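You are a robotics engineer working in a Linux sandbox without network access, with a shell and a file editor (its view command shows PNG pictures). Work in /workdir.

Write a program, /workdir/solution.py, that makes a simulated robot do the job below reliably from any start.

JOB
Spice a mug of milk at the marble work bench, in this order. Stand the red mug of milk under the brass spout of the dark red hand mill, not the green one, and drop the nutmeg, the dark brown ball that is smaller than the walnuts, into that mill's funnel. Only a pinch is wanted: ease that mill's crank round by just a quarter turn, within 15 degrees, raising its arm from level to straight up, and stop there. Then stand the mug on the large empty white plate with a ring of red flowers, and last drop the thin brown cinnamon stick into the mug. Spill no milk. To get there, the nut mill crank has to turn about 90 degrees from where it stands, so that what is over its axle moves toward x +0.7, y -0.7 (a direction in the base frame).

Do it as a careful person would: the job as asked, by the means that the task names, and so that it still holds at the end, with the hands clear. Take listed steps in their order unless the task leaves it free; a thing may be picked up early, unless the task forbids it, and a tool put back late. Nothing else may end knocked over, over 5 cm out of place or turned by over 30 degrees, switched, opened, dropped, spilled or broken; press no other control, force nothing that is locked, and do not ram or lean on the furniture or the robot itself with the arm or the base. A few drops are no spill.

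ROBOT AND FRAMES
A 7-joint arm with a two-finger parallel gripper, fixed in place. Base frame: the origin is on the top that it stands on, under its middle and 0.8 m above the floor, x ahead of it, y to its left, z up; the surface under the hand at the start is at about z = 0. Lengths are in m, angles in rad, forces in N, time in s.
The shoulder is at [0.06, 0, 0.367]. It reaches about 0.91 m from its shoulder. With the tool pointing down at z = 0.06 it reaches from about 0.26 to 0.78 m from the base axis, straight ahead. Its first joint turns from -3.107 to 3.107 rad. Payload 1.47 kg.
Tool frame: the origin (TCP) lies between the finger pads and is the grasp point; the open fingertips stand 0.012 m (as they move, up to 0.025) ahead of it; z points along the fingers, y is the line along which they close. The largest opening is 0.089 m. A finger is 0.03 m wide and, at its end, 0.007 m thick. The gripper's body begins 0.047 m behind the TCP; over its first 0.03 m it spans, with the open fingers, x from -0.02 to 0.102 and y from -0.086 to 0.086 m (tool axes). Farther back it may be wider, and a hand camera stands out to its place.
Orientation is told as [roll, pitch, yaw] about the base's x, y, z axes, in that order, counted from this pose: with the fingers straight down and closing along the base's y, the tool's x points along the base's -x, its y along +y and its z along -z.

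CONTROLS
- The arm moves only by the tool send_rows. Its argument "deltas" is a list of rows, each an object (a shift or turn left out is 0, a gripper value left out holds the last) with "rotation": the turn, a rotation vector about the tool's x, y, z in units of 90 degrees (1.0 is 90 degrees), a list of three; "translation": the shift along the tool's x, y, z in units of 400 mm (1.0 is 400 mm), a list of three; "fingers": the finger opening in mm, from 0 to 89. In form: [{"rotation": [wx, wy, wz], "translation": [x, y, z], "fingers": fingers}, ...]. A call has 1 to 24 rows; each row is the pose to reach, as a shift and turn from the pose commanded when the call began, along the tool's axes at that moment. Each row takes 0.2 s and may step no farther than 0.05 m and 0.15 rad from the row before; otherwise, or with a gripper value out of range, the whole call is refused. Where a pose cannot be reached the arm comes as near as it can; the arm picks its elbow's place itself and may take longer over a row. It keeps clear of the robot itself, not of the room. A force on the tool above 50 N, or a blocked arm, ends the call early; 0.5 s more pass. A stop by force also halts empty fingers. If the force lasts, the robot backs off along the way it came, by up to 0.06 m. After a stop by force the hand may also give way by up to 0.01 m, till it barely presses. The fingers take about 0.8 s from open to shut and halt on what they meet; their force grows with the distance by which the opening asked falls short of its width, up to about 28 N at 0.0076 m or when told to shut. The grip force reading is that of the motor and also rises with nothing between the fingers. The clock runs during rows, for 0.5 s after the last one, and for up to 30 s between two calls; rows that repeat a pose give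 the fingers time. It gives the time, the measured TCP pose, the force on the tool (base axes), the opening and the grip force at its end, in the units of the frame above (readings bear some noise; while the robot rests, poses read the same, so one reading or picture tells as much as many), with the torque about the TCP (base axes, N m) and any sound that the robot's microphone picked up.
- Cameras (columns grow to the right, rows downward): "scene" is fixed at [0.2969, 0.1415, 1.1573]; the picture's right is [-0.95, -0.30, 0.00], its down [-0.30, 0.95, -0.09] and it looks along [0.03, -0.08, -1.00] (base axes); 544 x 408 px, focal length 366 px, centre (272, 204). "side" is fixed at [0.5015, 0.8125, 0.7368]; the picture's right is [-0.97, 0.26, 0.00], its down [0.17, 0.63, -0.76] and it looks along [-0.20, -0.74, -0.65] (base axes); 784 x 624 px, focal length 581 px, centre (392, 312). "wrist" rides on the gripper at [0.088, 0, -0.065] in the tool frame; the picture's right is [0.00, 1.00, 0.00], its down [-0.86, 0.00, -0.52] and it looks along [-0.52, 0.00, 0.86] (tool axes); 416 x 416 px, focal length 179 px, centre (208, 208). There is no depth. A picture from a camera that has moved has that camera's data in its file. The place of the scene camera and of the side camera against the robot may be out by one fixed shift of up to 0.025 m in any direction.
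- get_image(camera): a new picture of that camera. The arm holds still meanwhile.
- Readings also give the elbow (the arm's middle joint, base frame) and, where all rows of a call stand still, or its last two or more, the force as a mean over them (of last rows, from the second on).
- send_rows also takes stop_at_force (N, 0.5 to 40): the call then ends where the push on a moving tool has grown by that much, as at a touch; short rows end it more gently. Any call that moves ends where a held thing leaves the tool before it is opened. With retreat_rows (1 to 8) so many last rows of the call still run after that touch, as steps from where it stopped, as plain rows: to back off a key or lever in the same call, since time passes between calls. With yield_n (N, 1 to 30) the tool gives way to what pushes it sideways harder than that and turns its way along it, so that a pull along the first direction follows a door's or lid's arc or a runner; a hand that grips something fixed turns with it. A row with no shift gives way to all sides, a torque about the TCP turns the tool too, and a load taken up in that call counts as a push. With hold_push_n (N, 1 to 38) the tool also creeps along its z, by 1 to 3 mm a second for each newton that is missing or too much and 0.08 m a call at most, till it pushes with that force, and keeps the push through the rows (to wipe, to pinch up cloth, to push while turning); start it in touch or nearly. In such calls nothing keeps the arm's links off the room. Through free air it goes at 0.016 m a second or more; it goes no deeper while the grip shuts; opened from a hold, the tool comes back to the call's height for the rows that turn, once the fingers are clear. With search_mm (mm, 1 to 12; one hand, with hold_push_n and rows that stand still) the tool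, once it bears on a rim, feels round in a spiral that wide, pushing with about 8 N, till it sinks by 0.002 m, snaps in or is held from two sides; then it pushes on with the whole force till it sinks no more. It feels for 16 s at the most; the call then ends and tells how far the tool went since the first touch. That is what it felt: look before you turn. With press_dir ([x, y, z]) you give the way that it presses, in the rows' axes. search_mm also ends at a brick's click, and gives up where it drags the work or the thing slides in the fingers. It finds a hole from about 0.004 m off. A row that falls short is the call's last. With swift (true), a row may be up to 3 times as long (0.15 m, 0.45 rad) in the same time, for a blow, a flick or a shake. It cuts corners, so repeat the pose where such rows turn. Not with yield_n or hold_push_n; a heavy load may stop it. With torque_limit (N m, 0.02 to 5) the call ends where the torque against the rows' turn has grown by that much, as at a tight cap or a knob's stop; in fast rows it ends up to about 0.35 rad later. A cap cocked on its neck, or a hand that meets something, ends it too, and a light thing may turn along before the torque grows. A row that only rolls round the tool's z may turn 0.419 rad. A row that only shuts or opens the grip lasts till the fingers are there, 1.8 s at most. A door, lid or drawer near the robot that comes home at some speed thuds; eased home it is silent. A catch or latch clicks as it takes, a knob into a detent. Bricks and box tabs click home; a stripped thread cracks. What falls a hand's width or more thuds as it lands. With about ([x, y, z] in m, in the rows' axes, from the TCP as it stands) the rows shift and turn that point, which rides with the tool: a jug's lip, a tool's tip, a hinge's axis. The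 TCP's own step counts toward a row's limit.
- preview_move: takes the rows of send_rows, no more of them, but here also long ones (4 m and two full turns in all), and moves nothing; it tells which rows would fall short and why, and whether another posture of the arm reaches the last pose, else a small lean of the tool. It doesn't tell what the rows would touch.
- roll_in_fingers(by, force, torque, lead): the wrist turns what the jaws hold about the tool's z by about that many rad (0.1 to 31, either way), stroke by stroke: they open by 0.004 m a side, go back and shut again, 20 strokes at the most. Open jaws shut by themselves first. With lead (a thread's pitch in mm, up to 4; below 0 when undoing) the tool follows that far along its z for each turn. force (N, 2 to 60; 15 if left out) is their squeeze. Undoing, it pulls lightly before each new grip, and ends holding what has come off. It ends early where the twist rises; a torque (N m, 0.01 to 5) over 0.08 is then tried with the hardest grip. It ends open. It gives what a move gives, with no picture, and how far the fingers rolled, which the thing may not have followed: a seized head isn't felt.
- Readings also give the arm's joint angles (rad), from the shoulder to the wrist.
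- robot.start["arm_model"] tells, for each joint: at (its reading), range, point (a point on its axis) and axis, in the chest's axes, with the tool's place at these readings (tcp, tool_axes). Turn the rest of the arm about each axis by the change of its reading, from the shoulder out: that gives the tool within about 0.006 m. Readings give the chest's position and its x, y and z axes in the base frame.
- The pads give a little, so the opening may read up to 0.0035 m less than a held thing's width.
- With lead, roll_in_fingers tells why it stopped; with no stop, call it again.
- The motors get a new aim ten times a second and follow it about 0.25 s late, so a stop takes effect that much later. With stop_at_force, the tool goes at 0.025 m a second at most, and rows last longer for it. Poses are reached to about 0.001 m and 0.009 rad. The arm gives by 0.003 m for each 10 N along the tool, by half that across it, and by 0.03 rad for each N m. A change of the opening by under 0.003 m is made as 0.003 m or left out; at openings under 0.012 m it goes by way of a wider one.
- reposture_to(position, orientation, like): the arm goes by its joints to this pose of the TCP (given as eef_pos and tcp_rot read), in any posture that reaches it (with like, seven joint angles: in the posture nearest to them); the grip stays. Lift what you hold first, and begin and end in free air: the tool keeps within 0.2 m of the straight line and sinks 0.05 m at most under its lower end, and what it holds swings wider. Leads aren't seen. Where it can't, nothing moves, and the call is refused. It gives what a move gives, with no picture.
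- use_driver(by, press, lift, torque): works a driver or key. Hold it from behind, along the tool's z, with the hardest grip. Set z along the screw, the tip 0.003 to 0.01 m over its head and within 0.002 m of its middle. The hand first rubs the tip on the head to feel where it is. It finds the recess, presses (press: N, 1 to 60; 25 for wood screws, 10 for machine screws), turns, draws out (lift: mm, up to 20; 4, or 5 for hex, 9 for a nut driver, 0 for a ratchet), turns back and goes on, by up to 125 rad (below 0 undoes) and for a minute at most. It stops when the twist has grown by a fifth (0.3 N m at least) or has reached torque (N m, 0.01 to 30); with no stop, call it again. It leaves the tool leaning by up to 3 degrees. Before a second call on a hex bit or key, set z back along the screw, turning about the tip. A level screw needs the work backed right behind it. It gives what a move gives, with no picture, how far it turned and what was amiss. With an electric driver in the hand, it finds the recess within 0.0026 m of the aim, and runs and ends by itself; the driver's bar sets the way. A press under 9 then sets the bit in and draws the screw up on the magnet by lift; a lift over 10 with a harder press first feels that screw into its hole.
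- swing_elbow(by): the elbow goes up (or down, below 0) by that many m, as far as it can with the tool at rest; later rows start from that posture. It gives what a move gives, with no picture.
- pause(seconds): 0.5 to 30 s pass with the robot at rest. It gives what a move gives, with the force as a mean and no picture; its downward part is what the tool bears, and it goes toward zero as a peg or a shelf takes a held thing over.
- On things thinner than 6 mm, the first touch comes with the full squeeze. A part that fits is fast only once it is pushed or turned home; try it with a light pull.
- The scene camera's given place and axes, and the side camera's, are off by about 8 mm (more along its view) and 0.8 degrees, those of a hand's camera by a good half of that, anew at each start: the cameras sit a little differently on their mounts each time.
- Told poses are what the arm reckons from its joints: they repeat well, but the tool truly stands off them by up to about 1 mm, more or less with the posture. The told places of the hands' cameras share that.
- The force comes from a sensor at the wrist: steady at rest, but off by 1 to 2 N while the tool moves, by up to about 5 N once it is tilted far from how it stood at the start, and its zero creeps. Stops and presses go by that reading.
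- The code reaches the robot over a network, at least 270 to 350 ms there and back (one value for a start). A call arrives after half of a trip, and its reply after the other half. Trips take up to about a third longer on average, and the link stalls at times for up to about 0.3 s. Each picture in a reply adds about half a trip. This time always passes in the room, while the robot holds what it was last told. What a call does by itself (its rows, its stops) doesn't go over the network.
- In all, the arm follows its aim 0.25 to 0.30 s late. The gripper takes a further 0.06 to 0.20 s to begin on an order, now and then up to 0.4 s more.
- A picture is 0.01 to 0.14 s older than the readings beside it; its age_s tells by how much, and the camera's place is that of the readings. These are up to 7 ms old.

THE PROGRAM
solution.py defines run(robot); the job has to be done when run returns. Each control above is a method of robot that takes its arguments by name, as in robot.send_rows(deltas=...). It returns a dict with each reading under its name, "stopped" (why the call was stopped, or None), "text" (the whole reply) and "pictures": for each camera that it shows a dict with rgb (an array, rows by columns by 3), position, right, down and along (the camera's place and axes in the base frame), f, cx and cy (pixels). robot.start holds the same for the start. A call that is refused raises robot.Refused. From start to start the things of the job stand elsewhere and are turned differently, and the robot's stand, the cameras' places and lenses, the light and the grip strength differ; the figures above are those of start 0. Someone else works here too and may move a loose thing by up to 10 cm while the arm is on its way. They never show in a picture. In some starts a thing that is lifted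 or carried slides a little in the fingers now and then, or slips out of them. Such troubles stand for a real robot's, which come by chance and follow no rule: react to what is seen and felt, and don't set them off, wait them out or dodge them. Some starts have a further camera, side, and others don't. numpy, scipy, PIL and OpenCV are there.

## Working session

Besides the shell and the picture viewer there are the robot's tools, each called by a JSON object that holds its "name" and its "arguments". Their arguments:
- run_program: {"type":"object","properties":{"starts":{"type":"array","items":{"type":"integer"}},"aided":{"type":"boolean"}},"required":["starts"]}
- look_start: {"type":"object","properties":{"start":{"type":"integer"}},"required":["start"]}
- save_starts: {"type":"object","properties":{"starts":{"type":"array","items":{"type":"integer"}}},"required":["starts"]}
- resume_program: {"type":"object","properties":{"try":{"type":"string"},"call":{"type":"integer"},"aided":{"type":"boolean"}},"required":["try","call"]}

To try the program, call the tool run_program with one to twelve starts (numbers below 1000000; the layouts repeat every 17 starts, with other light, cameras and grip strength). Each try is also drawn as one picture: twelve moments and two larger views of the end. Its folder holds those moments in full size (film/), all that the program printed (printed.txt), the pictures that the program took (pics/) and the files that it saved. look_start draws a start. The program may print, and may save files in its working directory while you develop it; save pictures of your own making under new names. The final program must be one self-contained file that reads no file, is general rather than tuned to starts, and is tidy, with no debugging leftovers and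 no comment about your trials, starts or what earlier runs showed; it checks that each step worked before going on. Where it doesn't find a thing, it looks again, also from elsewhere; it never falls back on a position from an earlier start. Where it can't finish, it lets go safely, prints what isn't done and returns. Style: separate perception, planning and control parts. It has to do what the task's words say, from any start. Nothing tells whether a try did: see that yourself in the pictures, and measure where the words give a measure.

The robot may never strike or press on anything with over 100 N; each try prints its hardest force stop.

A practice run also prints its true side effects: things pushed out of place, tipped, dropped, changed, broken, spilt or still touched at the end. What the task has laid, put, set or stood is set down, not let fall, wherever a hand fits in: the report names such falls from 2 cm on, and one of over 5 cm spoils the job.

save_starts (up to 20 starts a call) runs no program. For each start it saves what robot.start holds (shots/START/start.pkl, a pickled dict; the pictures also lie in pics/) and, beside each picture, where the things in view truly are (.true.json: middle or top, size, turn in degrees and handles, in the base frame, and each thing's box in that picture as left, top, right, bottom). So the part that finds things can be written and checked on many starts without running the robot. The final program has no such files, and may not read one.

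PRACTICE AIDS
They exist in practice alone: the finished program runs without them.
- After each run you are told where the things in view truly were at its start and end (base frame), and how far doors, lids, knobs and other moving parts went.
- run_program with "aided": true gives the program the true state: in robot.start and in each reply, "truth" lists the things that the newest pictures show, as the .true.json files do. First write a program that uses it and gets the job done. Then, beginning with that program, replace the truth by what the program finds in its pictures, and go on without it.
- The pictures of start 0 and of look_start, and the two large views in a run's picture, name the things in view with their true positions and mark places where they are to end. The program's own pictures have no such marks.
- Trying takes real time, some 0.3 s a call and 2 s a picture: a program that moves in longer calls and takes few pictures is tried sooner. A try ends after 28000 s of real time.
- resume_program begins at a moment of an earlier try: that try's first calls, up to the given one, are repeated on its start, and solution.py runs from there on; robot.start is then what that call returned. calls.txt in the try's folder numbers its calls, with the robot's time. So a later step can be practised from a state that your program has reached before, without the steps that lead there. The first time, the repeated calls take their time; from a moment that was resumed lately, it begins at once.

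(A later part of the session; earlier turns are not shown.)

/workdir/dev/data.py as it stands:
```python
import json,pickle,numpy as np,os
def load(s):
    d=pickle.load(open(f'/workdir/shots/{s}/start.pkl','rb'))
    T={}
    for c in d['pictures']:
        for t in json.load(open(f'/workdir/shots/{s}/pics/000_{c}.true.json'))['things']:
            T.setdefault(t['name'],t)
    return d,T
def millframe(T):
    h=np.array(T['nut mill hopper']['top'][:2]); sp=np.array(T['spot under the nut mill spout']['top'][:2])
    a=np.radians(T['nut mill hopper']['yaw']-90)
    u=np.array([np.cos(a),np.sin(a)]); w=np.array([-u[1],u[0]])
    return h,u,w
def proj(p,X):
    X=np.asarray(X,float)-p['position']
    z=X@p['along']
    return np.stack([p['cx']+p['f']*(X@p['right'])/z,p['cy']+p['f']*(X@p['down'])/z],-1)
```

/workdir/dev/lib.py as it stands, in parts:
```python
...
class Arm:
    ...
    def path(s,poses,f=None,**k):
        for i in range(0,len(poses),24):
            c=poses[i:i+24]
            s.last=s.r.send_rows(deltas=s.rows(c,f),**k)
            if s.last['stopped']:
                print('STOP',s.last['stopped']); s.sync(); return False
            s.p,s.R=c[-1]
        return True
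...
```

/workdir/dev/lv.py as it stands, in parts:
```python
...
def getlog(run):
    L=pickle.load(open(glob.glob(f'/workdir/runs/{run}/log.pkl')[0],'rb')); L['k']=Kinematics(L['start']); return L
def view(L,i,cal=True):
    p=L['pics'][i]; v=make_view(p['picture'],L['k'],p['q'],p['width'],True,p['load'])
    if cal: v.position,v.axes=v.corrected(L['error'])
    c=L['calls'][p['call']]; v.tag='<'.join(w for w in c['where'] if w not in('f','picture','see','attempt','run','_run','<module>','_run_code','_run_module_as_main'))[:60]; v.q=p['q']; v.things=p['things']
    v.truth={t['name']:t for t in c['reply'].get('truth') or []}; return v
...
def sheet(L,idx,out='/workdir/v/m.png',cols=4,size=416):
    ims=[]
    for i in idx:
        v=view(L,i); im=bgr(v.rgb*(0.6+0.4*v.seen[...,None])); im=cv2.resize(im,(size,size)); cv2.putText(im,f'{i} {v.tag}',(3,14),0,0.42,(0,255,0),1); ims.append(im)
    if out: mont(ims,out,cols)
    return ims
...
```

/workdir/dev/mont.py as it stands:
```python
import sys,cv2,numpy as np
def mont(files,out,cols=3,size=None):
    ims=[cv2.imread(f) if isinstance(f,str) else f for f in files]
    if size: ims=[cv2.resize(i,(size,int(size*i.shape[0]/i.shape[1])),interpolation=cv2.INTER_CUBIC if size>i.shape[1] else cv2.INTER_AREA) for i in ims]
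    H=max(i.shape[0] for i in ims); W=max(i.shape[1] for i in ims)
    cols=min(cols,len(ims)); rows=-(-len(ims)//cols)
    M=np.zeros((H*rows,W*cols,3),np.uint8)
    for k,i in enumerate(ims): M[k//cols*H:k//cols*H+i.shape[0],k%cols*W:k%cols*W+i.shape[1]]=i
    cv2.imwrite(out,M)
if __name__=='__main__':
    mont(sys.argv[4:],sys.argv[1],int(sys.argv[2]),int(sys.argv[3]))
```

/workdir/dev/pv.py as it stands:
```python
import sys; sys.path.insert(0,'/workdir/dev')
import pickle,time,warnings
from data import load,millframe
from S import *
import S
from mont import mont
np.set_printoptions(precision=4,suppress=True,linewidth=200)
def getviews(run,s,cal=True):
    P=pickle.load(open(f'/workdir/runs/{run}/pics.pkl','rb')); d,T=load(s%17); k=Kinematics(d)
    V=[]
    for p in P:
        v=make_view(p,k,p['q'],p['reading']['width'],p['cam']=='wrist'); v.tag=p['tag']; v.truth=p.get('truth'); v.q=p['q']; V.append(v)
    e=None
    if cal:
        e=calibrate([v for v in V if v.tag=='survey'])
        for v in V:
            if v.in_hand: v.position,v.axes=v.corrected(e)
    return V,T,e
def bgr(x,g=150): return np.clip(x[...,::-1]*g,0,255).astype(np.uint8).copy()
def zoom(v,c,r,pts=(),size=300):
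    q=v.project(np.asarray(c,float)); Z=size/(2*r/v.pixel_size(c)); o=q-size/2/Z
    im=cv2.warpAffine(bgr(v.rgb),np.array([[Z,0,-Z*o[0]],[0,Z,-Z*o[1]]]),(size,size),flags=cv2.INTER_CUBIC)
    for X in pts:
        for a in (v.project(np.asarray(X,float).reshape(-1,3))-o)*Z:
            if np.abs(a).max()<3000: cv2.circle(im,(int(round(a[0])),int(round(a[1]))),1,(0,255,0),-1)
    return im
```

```bash
cd /workdir && cat src/24_find.py src/26_eyes.py
```

```text
# ---------------------------------------------------------------- perception: the things of the job

Thing = namedtuple("Thing", "position yaw")

MUG_RADIUS, MUG_HEIGHT, HANDLE_REACH = 0.040, 0.075, 0.071
PLATE_RADIUS, PLATE_FLOOR, PLATE_HEIGHT = 0.095, 0.006, 0.022
SPOUT, FUNNEL_RIM, FUNNEL_FLOOR = np.array([0.105, 0.0, 0.0]), 0.275, 0.23
AXLE_HEIGHT, CRANK_RADIUS, KNOB_SIDE = 0.19, 0.085, 0.132
Small = namedtuple("Small", "name length width")
NUTMEG, CINNAMON = Small("nutmeg", 0.024, 0.018), Small("cinnamon stick", 0.070, 0.011)
LOOSE = ("mug", "plate", NUTMEG, CINNAMON)


def hoop(centre, radius, axis=2, count=24):
    return np.asarray(centre, float) + radius * np.roll(heading(np.arange(count) * 2 * np.pi / count), axis + 1, -1)


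def ball(centre, radius):
    return np.vstack([hoop(centre, radius, axis, 12) for axis in range(3)])


def knob_centre(angle):
    """The middle of the crank's wooden knob in the mill's frame; angle 0 is level, toward the spout."""
    return np.stack([CRANK_RADIUS * np.cos(angle), KNOB_SIDE + 0 * angle, AXLE_HEIGHT + CRANK_RADIUS * np.sin(angle)], -1)


def crank_parts(angle):
    knob = knob_centre(angle)
    arm = np.vstack([ball([0, 0.089, AXLE_HEIGHT], 0.005), ball([knob[0], 0.089, knob[2]], 0.005)])
    return [("brass", arm), ("wood", np.vstack([hoop(knob + [0, y, 0], r, 1, 12) for y, r in (
        (-0.035, 0.005), (-0.012, 0.0095), (0.01, 0.0115), (0.027, 0.009), (0.035, 0.005))]))]


def mill_parts():
    """The red mill without its crank, as convex parts: (material, corner points in the mill's frame)."""
    return [
        ("red", np.array(list(itertools.product((-0.075, 0.039), (-0.057, 0.057), (0.0, 0.011))))),
        ("red", np.vstack([hoop([0, 0, 0.02], 0.021), hoop([0, 0, 0.17], 0.018)])),
        ("red", np.vstack([hoop([0, y, AXLE_HEIGHT], 0.034, 1) for y in (-0.046, 0.046)])),
        ("copper", np.vstack([hoop([0, 0, 0.222], 0.026), hoop([0, 0, FUNNEL_RIM], 0.05)])),
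        ("brass", np.vstack([ball([0.03, 0, 0.172], 0.014), ball([0.098, 0, 0.146], 0.014)])),
        ("brass", np.vstack([ball([0.098, 0, 0.146], 0.014), hoop([0.105, 0, 0.124], 0.013)])),
        ("brass", np.vstack([hoop([0, y, AXLE_HEIGHT], 0.013, 1) for y in (0.046, 0.075)])),
    ]


def mug_body(position):
    return position + np.vstack([hoop([0, 0, 0.001], 0.034, 2, 36), hoop([0, 0, 0.071], 0.0385, 2, 36)])


def hull_of(view, points):
    """Indices of the points on the outline, anticlockwise, and all the points' pixels."""
    pixels = view.project(points).astype(np.float32)
    return cv2.convexHull(pixels, returnPoints=False)[:, 0], pixels


def covered(pixels, outline, margin):
    side = np.roll(outline, -1, 0) - outline
    side = side / (np.linalg.norm(side, axis=1, keepdims=True) + 1e-6)
    offset = pixels[..., None, :] - outline
    return (side[:, 0] * offset[..., 1] - side[:, 1] * offset[..., 0] > -margin).all(-1)


def outline_of(view, solids, spacing=0.005):
    """Points in space along the joint outline of convex solids, and the outward normal in the picture at each."""
    hulls, points, normals = [hull_of(view, s) for s in solids], [np.zeros((0, 3))], [np.zeros((0, 2))]
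    for k, (solid, (order, pixels)) in enumerate(zip(solids, hulls)):
        if pixels.min() <= -1e3:
            continue
        corners = solid[np.append(order, order[0])]
        way = np.append(0, np.cumsum(np.linalg.norm(np.diff(corners, axis=0), axis=1)))
        line = np.column_stack([np.interp(np.arange(0, way[-1], spacing), way, c) for c in corners.T])
        drawn = view.project(line)
        along = np.roll(drawn, -1, 0) - np.roll(drawn, 1, 0)
        free = np.ones(len(line), bool)
        for j, (other_order, other) in enumerate(hulls):
            if j != k:
                free &= ~covered(drawn, other[other_order], 0.2)
        points.append(line[free])
        normals.append((along[:, ::-1] * [1, -1] / (np.linalg.norm(along, axis=1, keepdims=True) + 1e-9))[free])
    return np.vstack(points), np.vstack(normals)


def edge_support(view, points, normals, reach):
    """How much darker the picture is just inside an outline than just outside (0 to 1), and what is in sight."""
    pixels = view.project(points)
    inside, outside = [view.at_pixels(view.ink, pixels + s * reach * normals) for s in (-1, 1)]
    seen = view.at_pixels(view.seen, pixels) > 0.99
    return np.tanh((inside - outside) / 0.6) * seen, seen


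def fit_outline(views, frame, solids, stages):
    """Shift and turn a frame until the solids' outline lies on the pictures' edges. Also gives the share that does."""
    for shift, swing in stages:
        steps = np.linspace(-1, 1, 9)
        trials = np.array(list(itertools.product(shift * steps, shift * steps, swing * steps if swing else [0.0])))
        score, hits, total = 0, 0, 0
        for view in views:
            points, normals = outline_of(view, [frame.to_base(s) for s in solids])
            if len(points):
                moved = (points - frame.origin) @ np.swapaxes(turn(2, trials[:, 2]), 1, 2) + frame.origin
                reach = max(0.8, 0.25 * shift / view.pixel_size(frame.origin))
                support, seen = edge_support(view, moved + trials[:, None] * [1, 1, 0], normals, reach)
                score, hits, total = score + support.sum(1), hits + (support > 0.15).sum(1), total + seen.sum(1)
        if np.min(total) < 20:
            return frame, 0.0
        best = np.argmax(score)
        frame = Frame(frame.origin[:2] + trials[best, :2], frame.yaw + trials[best, 2])
    return frame, hits[best] / total[best]


def mosaic(views, grid, height, image_of, slope=1.6):
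    """The mean of the views' maps, laid flat at a height, and how many views see each cell."""
    total, count = np.zeros(grid.shape, np.float32), np.zeros(grid.shape, np.float32)
    for view in views:
        values, seen = view.sample(grid.points + height * UP, image_of(view))
        seen &= steep_enough(view, grid.points + height * UP, slope)
        total, count = total + values * seen, count + seen
    return total / np.maximum(count, 1), count


def ring_mean(values, count, cell, inner, outer, sector=None):
    """The mean of a map over a ring (or over one quarter of it) round every cell, and the share that was seen."""
    x, y = cell * np.mgrid[(slice(-int(outer / cell) - 1, int(outer / cell) + 2),) * 2]
    kernel = np.clip(np.minimum(np.hypot(x, y) - inner, outer - np.hypot(x, y)) / cell + 0.5, 0, 1)
    if sector is not None:
        kernel = kernel * (np.abs(wrap(np.arctan2(y, x) - sector * np.pi / 2)) <= np.pi / 4)
    seen = (count > 0).astype(np.float32)
    total, share = [cv2.filter2D(m, -1, kernel / kernel.sum(), borderType=cv2.BORDER_CONSTANT) for m in (values * seen, seen)]
    return total / np.maximum(share, 0.3), share


def peaks(score, grid, floor, apart, most):
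    score, found = score.copy(), []
    while len(found) < most and score.max() > floor:
        found.append(grid.point(np.unravel_index(score.argmax(), score.shape)))
        score[grid.near(found[-1], apart)] = floor
    return found


def around(point, reach, cell):
    return Grid(Frame(point, 0.0), (-reach, -reach), (reach, reach), cell)


def mill_likeness(view, colours, frame, slack):
    """How well the mill's colours match a picture, allowing for a camera that is `slack` off; None if unseen."""
    parts = [(name, frame.to_base(points)) for name, points in mill_parts() + crank_parts(0.0)]
    parts.sort(key=lambda part: -np.linalg.norm(part[1].mean(0) - view.position))
    corners = view.project(np.vstack([p for _, p in parts]))
    if corners.min() <= -1e3:
        return None
    scale, names = min(1.0, view.pixel_size(frame.origin) / 0.004), list(colours)
    pad = int(slack / view.pixel_size(frame.origin + AXLE_HEIGHT * UP) * scale) + 1
    low = corners.min(0)
    size = np.minimum(np.ceil((corners.max(0) - low) * scale).astype(int) + 1, 400)
    labels = np.zeros(size[::-1], np.uint8)
    for name, points in parts:
        order, pixels = hull_of(view, points)
        cv2.fillConvexPoly(labels, np.int32((pixels[order] - low) * scale * 8), names.index(name) + 1, shift=3)
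    window = np.array([[scale, 0, pad - scale * low[0]], [0, scale, pad - scale * low[1]]])
    crop = lambda image: cv2.warpAffine(image, window, tuple(int(n) for n in size + 2 * pad))
    seen, match, weight = crop(view.seen), 0, 0
    for k, name in enumerate(names):
        mask = np.float32((labels == k + 1) * (0.5 if name == "wood" else 1.0) / max(12, np.sum(labels == k + 1)))
        match = match + cv2.matchTemplate(crop(colours[name]) * seen, mask, cv2.TM_CCORR)
        weight = weight + cv2.matchTemplate(seen, mask, cv2.TM_CCORR)
    best = np.unravel_index(np.argmax(match - 0.3 * weight), match.shape)
    return match[best], weight[best]


def spot_mill(views):
    """The red mill's rough frame, from pictures whose cameras may be a few centimetres off."""
    colours = [{name: v.colour(name) for name in ("red", "copper", "brass", "wood")} for v in views]
    grid, votes = around(np.zeros(3), 1.0, 0.01), []
    for view, maps in zip(views, colours):
        funnel, body = [mosaic([view], grid, z, lambda _: blurred(maps[name], 1.5), 4)[0] for name, z in (("copper", 0.25), ("red", 0.12))]
        votes.append(blurred(funnel, 2) * (0.3 + np.minimum(blurred(body, 5), 0.2) * 3.5))

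    def likeness(frame, slack):
        found = [mill_likeness(v, c, frame, 0.01 if v.in_hand else slack) for v, c in zip(views, colours)]
        match, weight = np.sum([f for f in found if f] + [(0, 1.0)], 0)
        return match / weight

    spots = peaks(np.sum(votes, 0) * ~grid.near(np.zeros(3), 0.25), grid, 0.15, 0.04, 10)
    frames = [Frame(p, yaw) for p in spots for yaw in np.arange(16) * np.pi / 8]
    frames = sorted(frames, key=lambda f: -likeness(f, 0.04))[:3]
    for step, slack in ((0.02, 0.035), (0.01, 0.03), (0.01, 0.025), (0.005, 0.02)):
        moves = np.vstack([np.zeros(3), np.eye(3), -np.eye(3)]) * [step, step, 9 * step]
        frames = [max((Frame(f.origin[:2] + m[:2], f.yaw + m[2]) for m in moves), key=lambda g: likeness(g, slack)) for f in frames]
    best = max(frames, key=lambda f: likeness(f, 0.02), default=None)
    return best if best and likeness(best, 0.025) > 0.3 else None


def fit_mill(views, frame):
    solids = [points for _, points in mill_parts() + crank_parts(0.0)]
    views = [v for v in views if np.linalg.norm(v.position - frame.origin) < 0.75]
    frame, share = fit_outline(views, frame, solids, ((0.03, 0.2), (0.012, 0.08), (0.005, 0.03), (0.002, 0.012)))
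    return frame if share > 0.5 else None


def crank_angle(views, mill):
    """The angle at which the crank's arm and knob show best, or None."""
    angles, scores = np.radians(np.arange(-60, 150, 2)), []
    for angle in angles:
        solids, total, count = [mill.to_base(p) for _, p in crank_parts(angle)], 0, 0
        for view in views:
            points, normals = outline_of(view, solids, 0.004)
            if len(points):
                support, seen = edge_support(view, points, normals, 1.0)
                total, count = total + support.sum(), count + seen.sum()
        scores.append(total / (count + 20))
    return angles[np.argmax(scores)] if max(scores) > 0.2 else None


def thick_red(view):
    """The red in a picture, widened so that a thin rim counts."""
    return cv2.dilate(view.colour("red"), disc(2))


def fit_mug(views, position):
    """The mug's foot, by the outline of its body and rim, from a guess that is good to a centimetre."""
    solids = [mug_body(np.zeros(3)), np.vstack([hoop([0, 0, z], MUG_RADIUS, 2, 36) for z in (0.0722, 0.0738)])]
    solids = [s + position[2] * UP for s in solids]
    frame, share = fit_outline(views, Frame(position, 0.0), solids, ((0.012, 0), (0.004, 0), (0.0012, 0)))
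    found = frame.origin + position[2] * UP
    wall = [v.sample(found + hoop([0, 0, 0.07], 0.038), thick_red(v)) for v in views]
    red = sum(r[s].sum() for r, s in wall) / max(1, sum(s.sum() for _, s in wall))
    return found if share > 0.6 and red > 0.4 else None


def mug_handle(views, position):
    """The direction of the black handle: a dark streak that stands out from the rim."""
    angles, score = np.radians(np.arange(0, 360, 2)), 0
    out, across = heading(angles)[:, None], heading(angles + np.pi / 2)[:, None]
    curve = np.array([[0.047, 0.062], [0.054, 0.062], [0.061, 0.058], [0.066, 0.050], [0.066, 0.038], [0.060, 0.026]])
    points = position + out * curve[:, :1] + curve[:, 1:] * UP
    for view in views:
        order, pixels = hull_of(view, mug_body(position))
        (middle, seen), (left, _), (right, _) = [view.sample(points + s * 0.009 * across, view.dark) for s in (0, 1, -1)]
        seen &= ~covered(view.project(points), pixels[order], 0.002 / view.pixel_size(position))
        score = score + np.sum(seen * np.clip(middle - np.maximum(left, right), 0, 0.8), 1)
    return angles[np.argmax(score)] if np.max(score) > 0.8 else None


def quarters(values, count, cell, inner, outer):
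    """The means of a map over the four quarters of a ring round every cell, the lowest first."""
    return np.sort([ring_mean(values, count, cell, inner, outer, k)[0] for k in range(4)], 0)


def find_mug(views, grid, floor=0.0):
    """The mug by its red wall round the white milk."""
    red, count = mosaic(views, grid, floor + 0.07, thick_red)
    rim, beyond = quarters(red, count, grid.cell, 0.034, 0.040), quarters(red, count, grid.cell, 0.046, 0.06)
    milk = ring_mean(red, count, grid.cell, 0, 0.015)[0]
    for guess in peaks(rim.mean(0) + rim[1] - beyond[:3].mean(0) - 0.4 * milk, grid, 0.15, 0.015, 5):
        close = [v for v in views if steep_enough(v, guess, 1.6)]
        position = fit_mug(close, guess + floor * UP)
        if position is not None:
            return Thing(position, mug_handle(close, position))
    return None


def find_plate(views, grid):
    """The plate by its ring of red flowers round a white well, in which the mug may stand."""
    red, count = mosaic(views, grid, 0.017, lambda v: ramp(v.rosy - np.maximum(v.golden, 0), 0.03, 0.3), 3.0)
    pale = mosaic(views, grid, 0.012, lambda v: ramp(v.ink, 0.8, 0.3), 3.0)[0]
    flowers, share = quarters(red, count, grid.cell, 0.068, 0.081), ring_mean(red, count, grid.cell, 0.068, 0.081)[1]
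    inside, outside = [quarters(red, count, grid.cell, *radii) for radii in ((0.056, 0.064), (0.095, 0.103))]
    score = np.minimum(flowers[:3].mean(0), 2 * flowers[1]) - inside[:3].mean(0) - outside.mean(0)
    score *= (quarters(pale, count, grid.cell, 0.05, 0.064)[2] > 0.5) & (share > 0.5)
    found = peaks(blurred(score, 0.8), grid, 0.08, 0.1, 1)
    return Thing(found[0], 0.0) if found else None


def find_small(views, grid, kind, floor=0.0):
    """All brown things of the kind's size and shape that lie alone, the likeliest first."""
    level, found = floor + kind.width / 2, []
    warm, count = mosaic(views, grid, level, lambda v: np.clip(v.rosy + v.golden, 0, 1))
    golden, ink = [mosaic(views, grid, level, image)[0] for image in (lambda v: v.golden, lambda v: v.ink)]
    labels, _ = ndimage.label((warm > 0.13) & (ink > 0.25))
    pad = int(0.012 / grid.cell)
    for label, box in enumerate(ndimage.find_objects(labels), 1):
        box = tuple(slice(max(0, s.start - pad), s.stop + pad) for s in box)
        blob = labels[box] == label
        peak = np.percentile(warm[box][blob], 85)
        blob &= warm[box] > 0.45 * peak
        if not 0.3 < blob.sum() * grid.cell ** 2 / (kind.length * kind.width) < 1.6:
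            continue
        cells = grid.points[box][blob]
        spread, axes = np.linalg.eigh(np.cov(cells[:, :2].T))
        width, length = 4 * np.sqrt(np.maximum(spread, 1e-9))
        halo = ndimage.binary_dilation(blob, disc(pad / 2)) & ~ndimage.binary_dilation(blob, disc(pad / 4))
        misfit = abs(np.log(length / kind.length)) + 0.6 * abs(np.log(width / kind.width))
        brassy = golden[box][blob].mean() > 0.62 * warm[box][blob].mean()
        alone = np.median(warm[box][halo]) < 0.35 * peak and np.mean(count[box][halo] > 0) > 0.9
        if misfit < 0.65 and peak > 0.18 and alone and not brassy:
            found.append((misfit - peak, Thing(cells.mean(0) + level * UP, np.arctan2(axes[1, 1], axes[0, 1]))))
    return [thing for _, thing in sorted(found, key=lambda f: f[0])]


def funnel_filled(before, after, mill):
    """Whether a patch as large as the nutmeg has changed on the funnel's floor between two like views."""
    grid, level = around(mill.origin, 0.04, 0.001), (FUNNEL_FLOOR + NUTMEG.width / 2) * UP
    (first, first_seen), (second, second_seen) = [v.sample(grid.points + level) for v in (before, after)]
    change, floor = np.log((second + 0.05) / (first + 0.05)), grid.near(mill.origin, 0.03) & first_seen & second_seen
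    if not floor.any():
        return False
    change = np.linalg.norm(blurred(change - np.median(change[floor], 0), 1), axis=-1)
    return cv2.erode(change * floor, disc(3)).max() > 0.15
class Eyes:
    """Turns the robot's pictures into views and finds the things of the job in them."""

    def __init__(self, start, kinematics):
        self.kinematics, self.error = kinematics, np.zeros(6)
        q, pictures = np.array(start["joint angles"]), start["pictures"]
        self.first = [make_view(p, kinematics, q, start["width"], name == "wrist") for name, p in pictures.items()]
        position, axes = kinematics.pose(q)
        self.camera = (pictures["wrist"]["position"] - position) @ axes, np.array(pictures["wrist"]["along"]) @ axes

    def view(self, picture, q, opening, load):
        view = make_view(picture, self.kinematics, q, opening, True, load)
        view.position, view.axes = view.corrected(self.error)
        return view

    def calibrate(self, views):
        error = calibrate(views)
        if error is not None:
            self.error = error
            for view in views:
                view.position, view.axes = view.corrected(error)
        return error is not None

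    @staticmethod
    def find(name, views, centre, reach, floor=0.0):
        """The thing within reach of a centre, or None."""
        if name == "mug":
            return find_mug(views, around(centre, reach + 0.06, 0.003), floor)
        if name == "plate":
            return find_plate(views, around(centre, reach + 0.11, 0.003))
        found = find_small(views, around(centre, reach + 0.05, 0.001 if reach < 0.2 else 0.0015), name, floor)
        return found[0] if found else None

    @staticmethod
    def mug_shift(view, position):
        """How far off its expected place the mug stands, as seen from close by; None if it isn't there."""
        found = fit_mug([view], position)
        return found - position if found is not None and np.linalg.norm(found - position) < 0.009 else None
```

```bash
cd /workdir && export OMP_NUM_THREADS=1 && cat > /tmp/a.py <<'E'
import sys; sys.path.insert(0,'/workdir/dev')
from lv import *
ims=[]
for run in ('008_start18','008_start21','008_start28','008_start30','008_start20','008_start26'):
    L=getlog(run)
    idx=[i for i,p in enumerate(L['pics']) if L['calls'][p['call']]['where'][1:3]==['see','cinnamon_to_mug'] or L['calls'][p['call']]['where'][:2]==['see','cinnamon_to_mug'] or view(L,i).tag=='cinnamon_to_mug']
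    print(run,idx)
    ims+=sheet(L,idx[:2] if len(idx)>1 else idx,None)
mont(ims,'/workdir/v/m.png',4)
E
python3 /tmp/a.py; python3 dev/lv.py 008_start26 76 125 | cut -c1-200
```

```text
008_start18 [32, 34, 36, 38, 40, 42, 44, 46, 51, 53, 55, 57, 62, 64, 66, 68, 73, 75]
008_start21 [21, 27, 29, 35, 43, 49, 55, 57, 63, 69, 75, 81, 87, 89, 95, 103, 105, 111]
008_start28 [21, 23, 25, 27, 29, 31, 33, 35, 37, 39, 41, 43, 45, 47, 49, 51, 53, 59]
008_start30 [21, 23, 25, 27, 29, 33, 35, 37, 45, 47, 49, 51, 53, 55, 57, 59, 61, 63]
008_start20 [27]
008_start26 [27]
76 mug_to_plate PIC
77 pick<cinnamon_to_mug t181 p[0.261 0.207 0.121] w88.6 g0 F[-0.3 -0.6  0.1] q[0.66 0.14 0.02 2.54 0.24 0.88 0.25] dq0.01 
78 pick<cinnamon_to_mug PIC
79 follow<pick<cinnamon_to_mug t184 p[0.229 0.198 0.054] w35.3 g0 F[-0.5  0.   0. ] 
80 feel<pick<cinnamon_to_mug t187 p[0.218 0.196 0.029] w35.3 g0 F[-0.2 -0.1  0.4] stopped in row 10: the force on the tool changed by as much as was asked; the commanded pose now lies on the row's lin
81 grip<pinch<pick<cinnamon_to_mug t188 p[0.218 0.196 0.029] w13.3 g0 F[-0.1 -0.2  1.9] 
82 grip<pinch<pick<cinnamon_to_mug t189 p[0.217 0.197 0.029] w8.3 g12 F[-1.4  0.9  2.9] 
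83 follow<take_along<pick<cinnamon_to_mug t192 p[0.261 0.206 0.121] w9.7 g0 F[-0.2 -0.2  0. ] 
84 grip<recover t194 p[0.261 0.206 0.12 ] w88.6 g0 F[-0.4 -0.1 -0.3] 
85 look_at<locate<known<cinnamon_to_mug t196 p[0.507 0.491 0.18 ] w88.6 g0 F[0.1 0.2 0.6] q[ 0.78  0.61  0.05  1.78 -0.13  0.37  0.15] dq0.02 
86 look_at<locate<known<cinnamon_to_mug PIC
87 look_at<locate<known<pick<cinnamon_to_mug t198 p[0.316 0.263 0.156] w88.6 g0 F[-0.4 -0.2  0.3] q[ 0.66  0.08  0.13  2.48 -0.01  0.74  0.02] dq0.01 
88 look_at<locate<known<pick<cinnamon_to_mug PIC
89 pick<cinnamon_to_mug t201 p[0.259 0.208 0.121] w88.6 g0 F[-0.4 -0.1  0. ] q[ 0.94  0.16 -0.24  2.53  0.28  0.89  0.2 ] dq0.03 
90 pick<cinnamon_to_mug PIC
91 follow<pick<cinnamon_to_mug t204 p[0.23  0.199 0.055] w34.6 g0 F[-0.3  0.  -0.1] 
92 feel<pick<cinnamon_to_mug t206 p[0.218 0.196 0.029] w34.6 g0 F[-1.  -0.1  0.5] stopped in row 9: the force on the tool changed by as much as was asked; the commanded pose now lies on the row's line
93 grip<pinch<pick<cinnamon_to_mug t208 p[0.218 0.196 0.029] w12.2 g0 F[ 0.5 -0.8  1.9] 
94 grip<pinch<pick<cinnamon_to_mug t209 p[0.218 0.196 0.029] w8.6 g11 F[0.  0.  0.6] 
95 follow<take_along<pick<cinnamon_to_mug t212 p[0.261 0.207 0.12 ] w10.1 g0 F[-0.5 -0.2 -0.3] 
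96 grip<recover t214 p[0.261 0.207 0.12 ] w88.9 g0 F[-0.4  0.   0. ] 
97 look_at<locate<known<cinnamon_to_mug t216 p[0.507 0.491 0.18 ] w88.9 g0 F[ 0.1 -0.2  0.2] q[ 0.93  0.61 -0.1   1.78  0.09  0.36 -0.01] dq0.02 
98 look_at<locate<known<cinnamon_to_mug PIC
99 look_at<locate<known<pick<cinnamon_to_mug t219 p[0.316 0.265 0.156] w88.9 g0 F[-0.3 -0.1  0.3] q[ 0.92  0.09 -0.11  2.47  0.02  0.74  0.01] dq0.03 
100 look_at<locate<known<pick<cinnamon_to_mug PIC
101 pick<cinnamon_to_mug t221 p[0.261 0.209 0.121] w88.9 g0 F[-0.1 -0.3  0. ] q[ 0.85  0.16 -0.15  2.52  0.24  0.9   0.2 ] dq0.01 
102 pick<cinnamon_to_mug PIC
103 follow<pick<cinnamon_to_mug t224 p[0.23  0.197 0.054] w34.9 g0 F[-0.3 -0.1  0.1] 
104 feel<pick<cinnamon_to_mug t227 p[0.217 0.195 0.029] w34.9 g0 F[-0.7 -0.2  0.3] stopped in row 9: the force on the tool changed by as much as was asked; the commanded pose now lies on the row's lin
105 grip<pinch<pick<cinnamon_to_mug t228 p[0.218 0.195 0.029] w13.3 g1 F[0.1 0.4 1.4] 
106 grip<pinch<pick<cinnamon_to_mug t230 p[0.218 0.195 0.029] w9.7 g0 F[-0.5 -0.3  3.3] 
107 grip<pinch<pick<cinnamon_to_mug t231 p[0.217 0.195 0.029] w8.3 g13 F[-0.4 -0.2 -0.1] 
108 follow<take_along<pick<cinnamon_to_mug t234 p[0.261 0.208 0.121] w8.3 g14 F[-0.5 -0.4  0.1] 
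109 follow<take_along<bring_over<cinnamon_to_mug t238 p[0.494 0.498 0.196] w8.3 g13 F[0.2 0.3 0.5] 
110 cinnamon_to_mug PIC
111 follow<take_along<let_drop<cinnamon_to_mug t241 p[0.502 0.498 0.102] w8.3 g14 F[0.  0.1 0.6] 
112 grip<let_drop<cinnamon_to_mug t243 p[0.502 0.498 0.102] w26.6 g0 F[0.  0.1 0.6] 
113 follow<let_drop<cinnamon_to_mug t245 p[0.493 0.498 0.195] w26.6 g0 F[-0.1 -0.2  0.1] 
114 grip<let_drop<cinnamon_to_mug t247 p[0.493 0.499 0.195] w88.9 g0 F[0.2 0.1 0.3] 
115 look_at<check_no_stray<cinnamon_to_mug t248 p[0.509 0.501 0.209] w88.9 g0 F[0.3 0.  0.4] q[ 1.12  0.67 -0.26  1.56 -0.23  0.7   1.09] dq0.01 
116 look_at<check_no_stray<cinnamon_to_mug PIC
```

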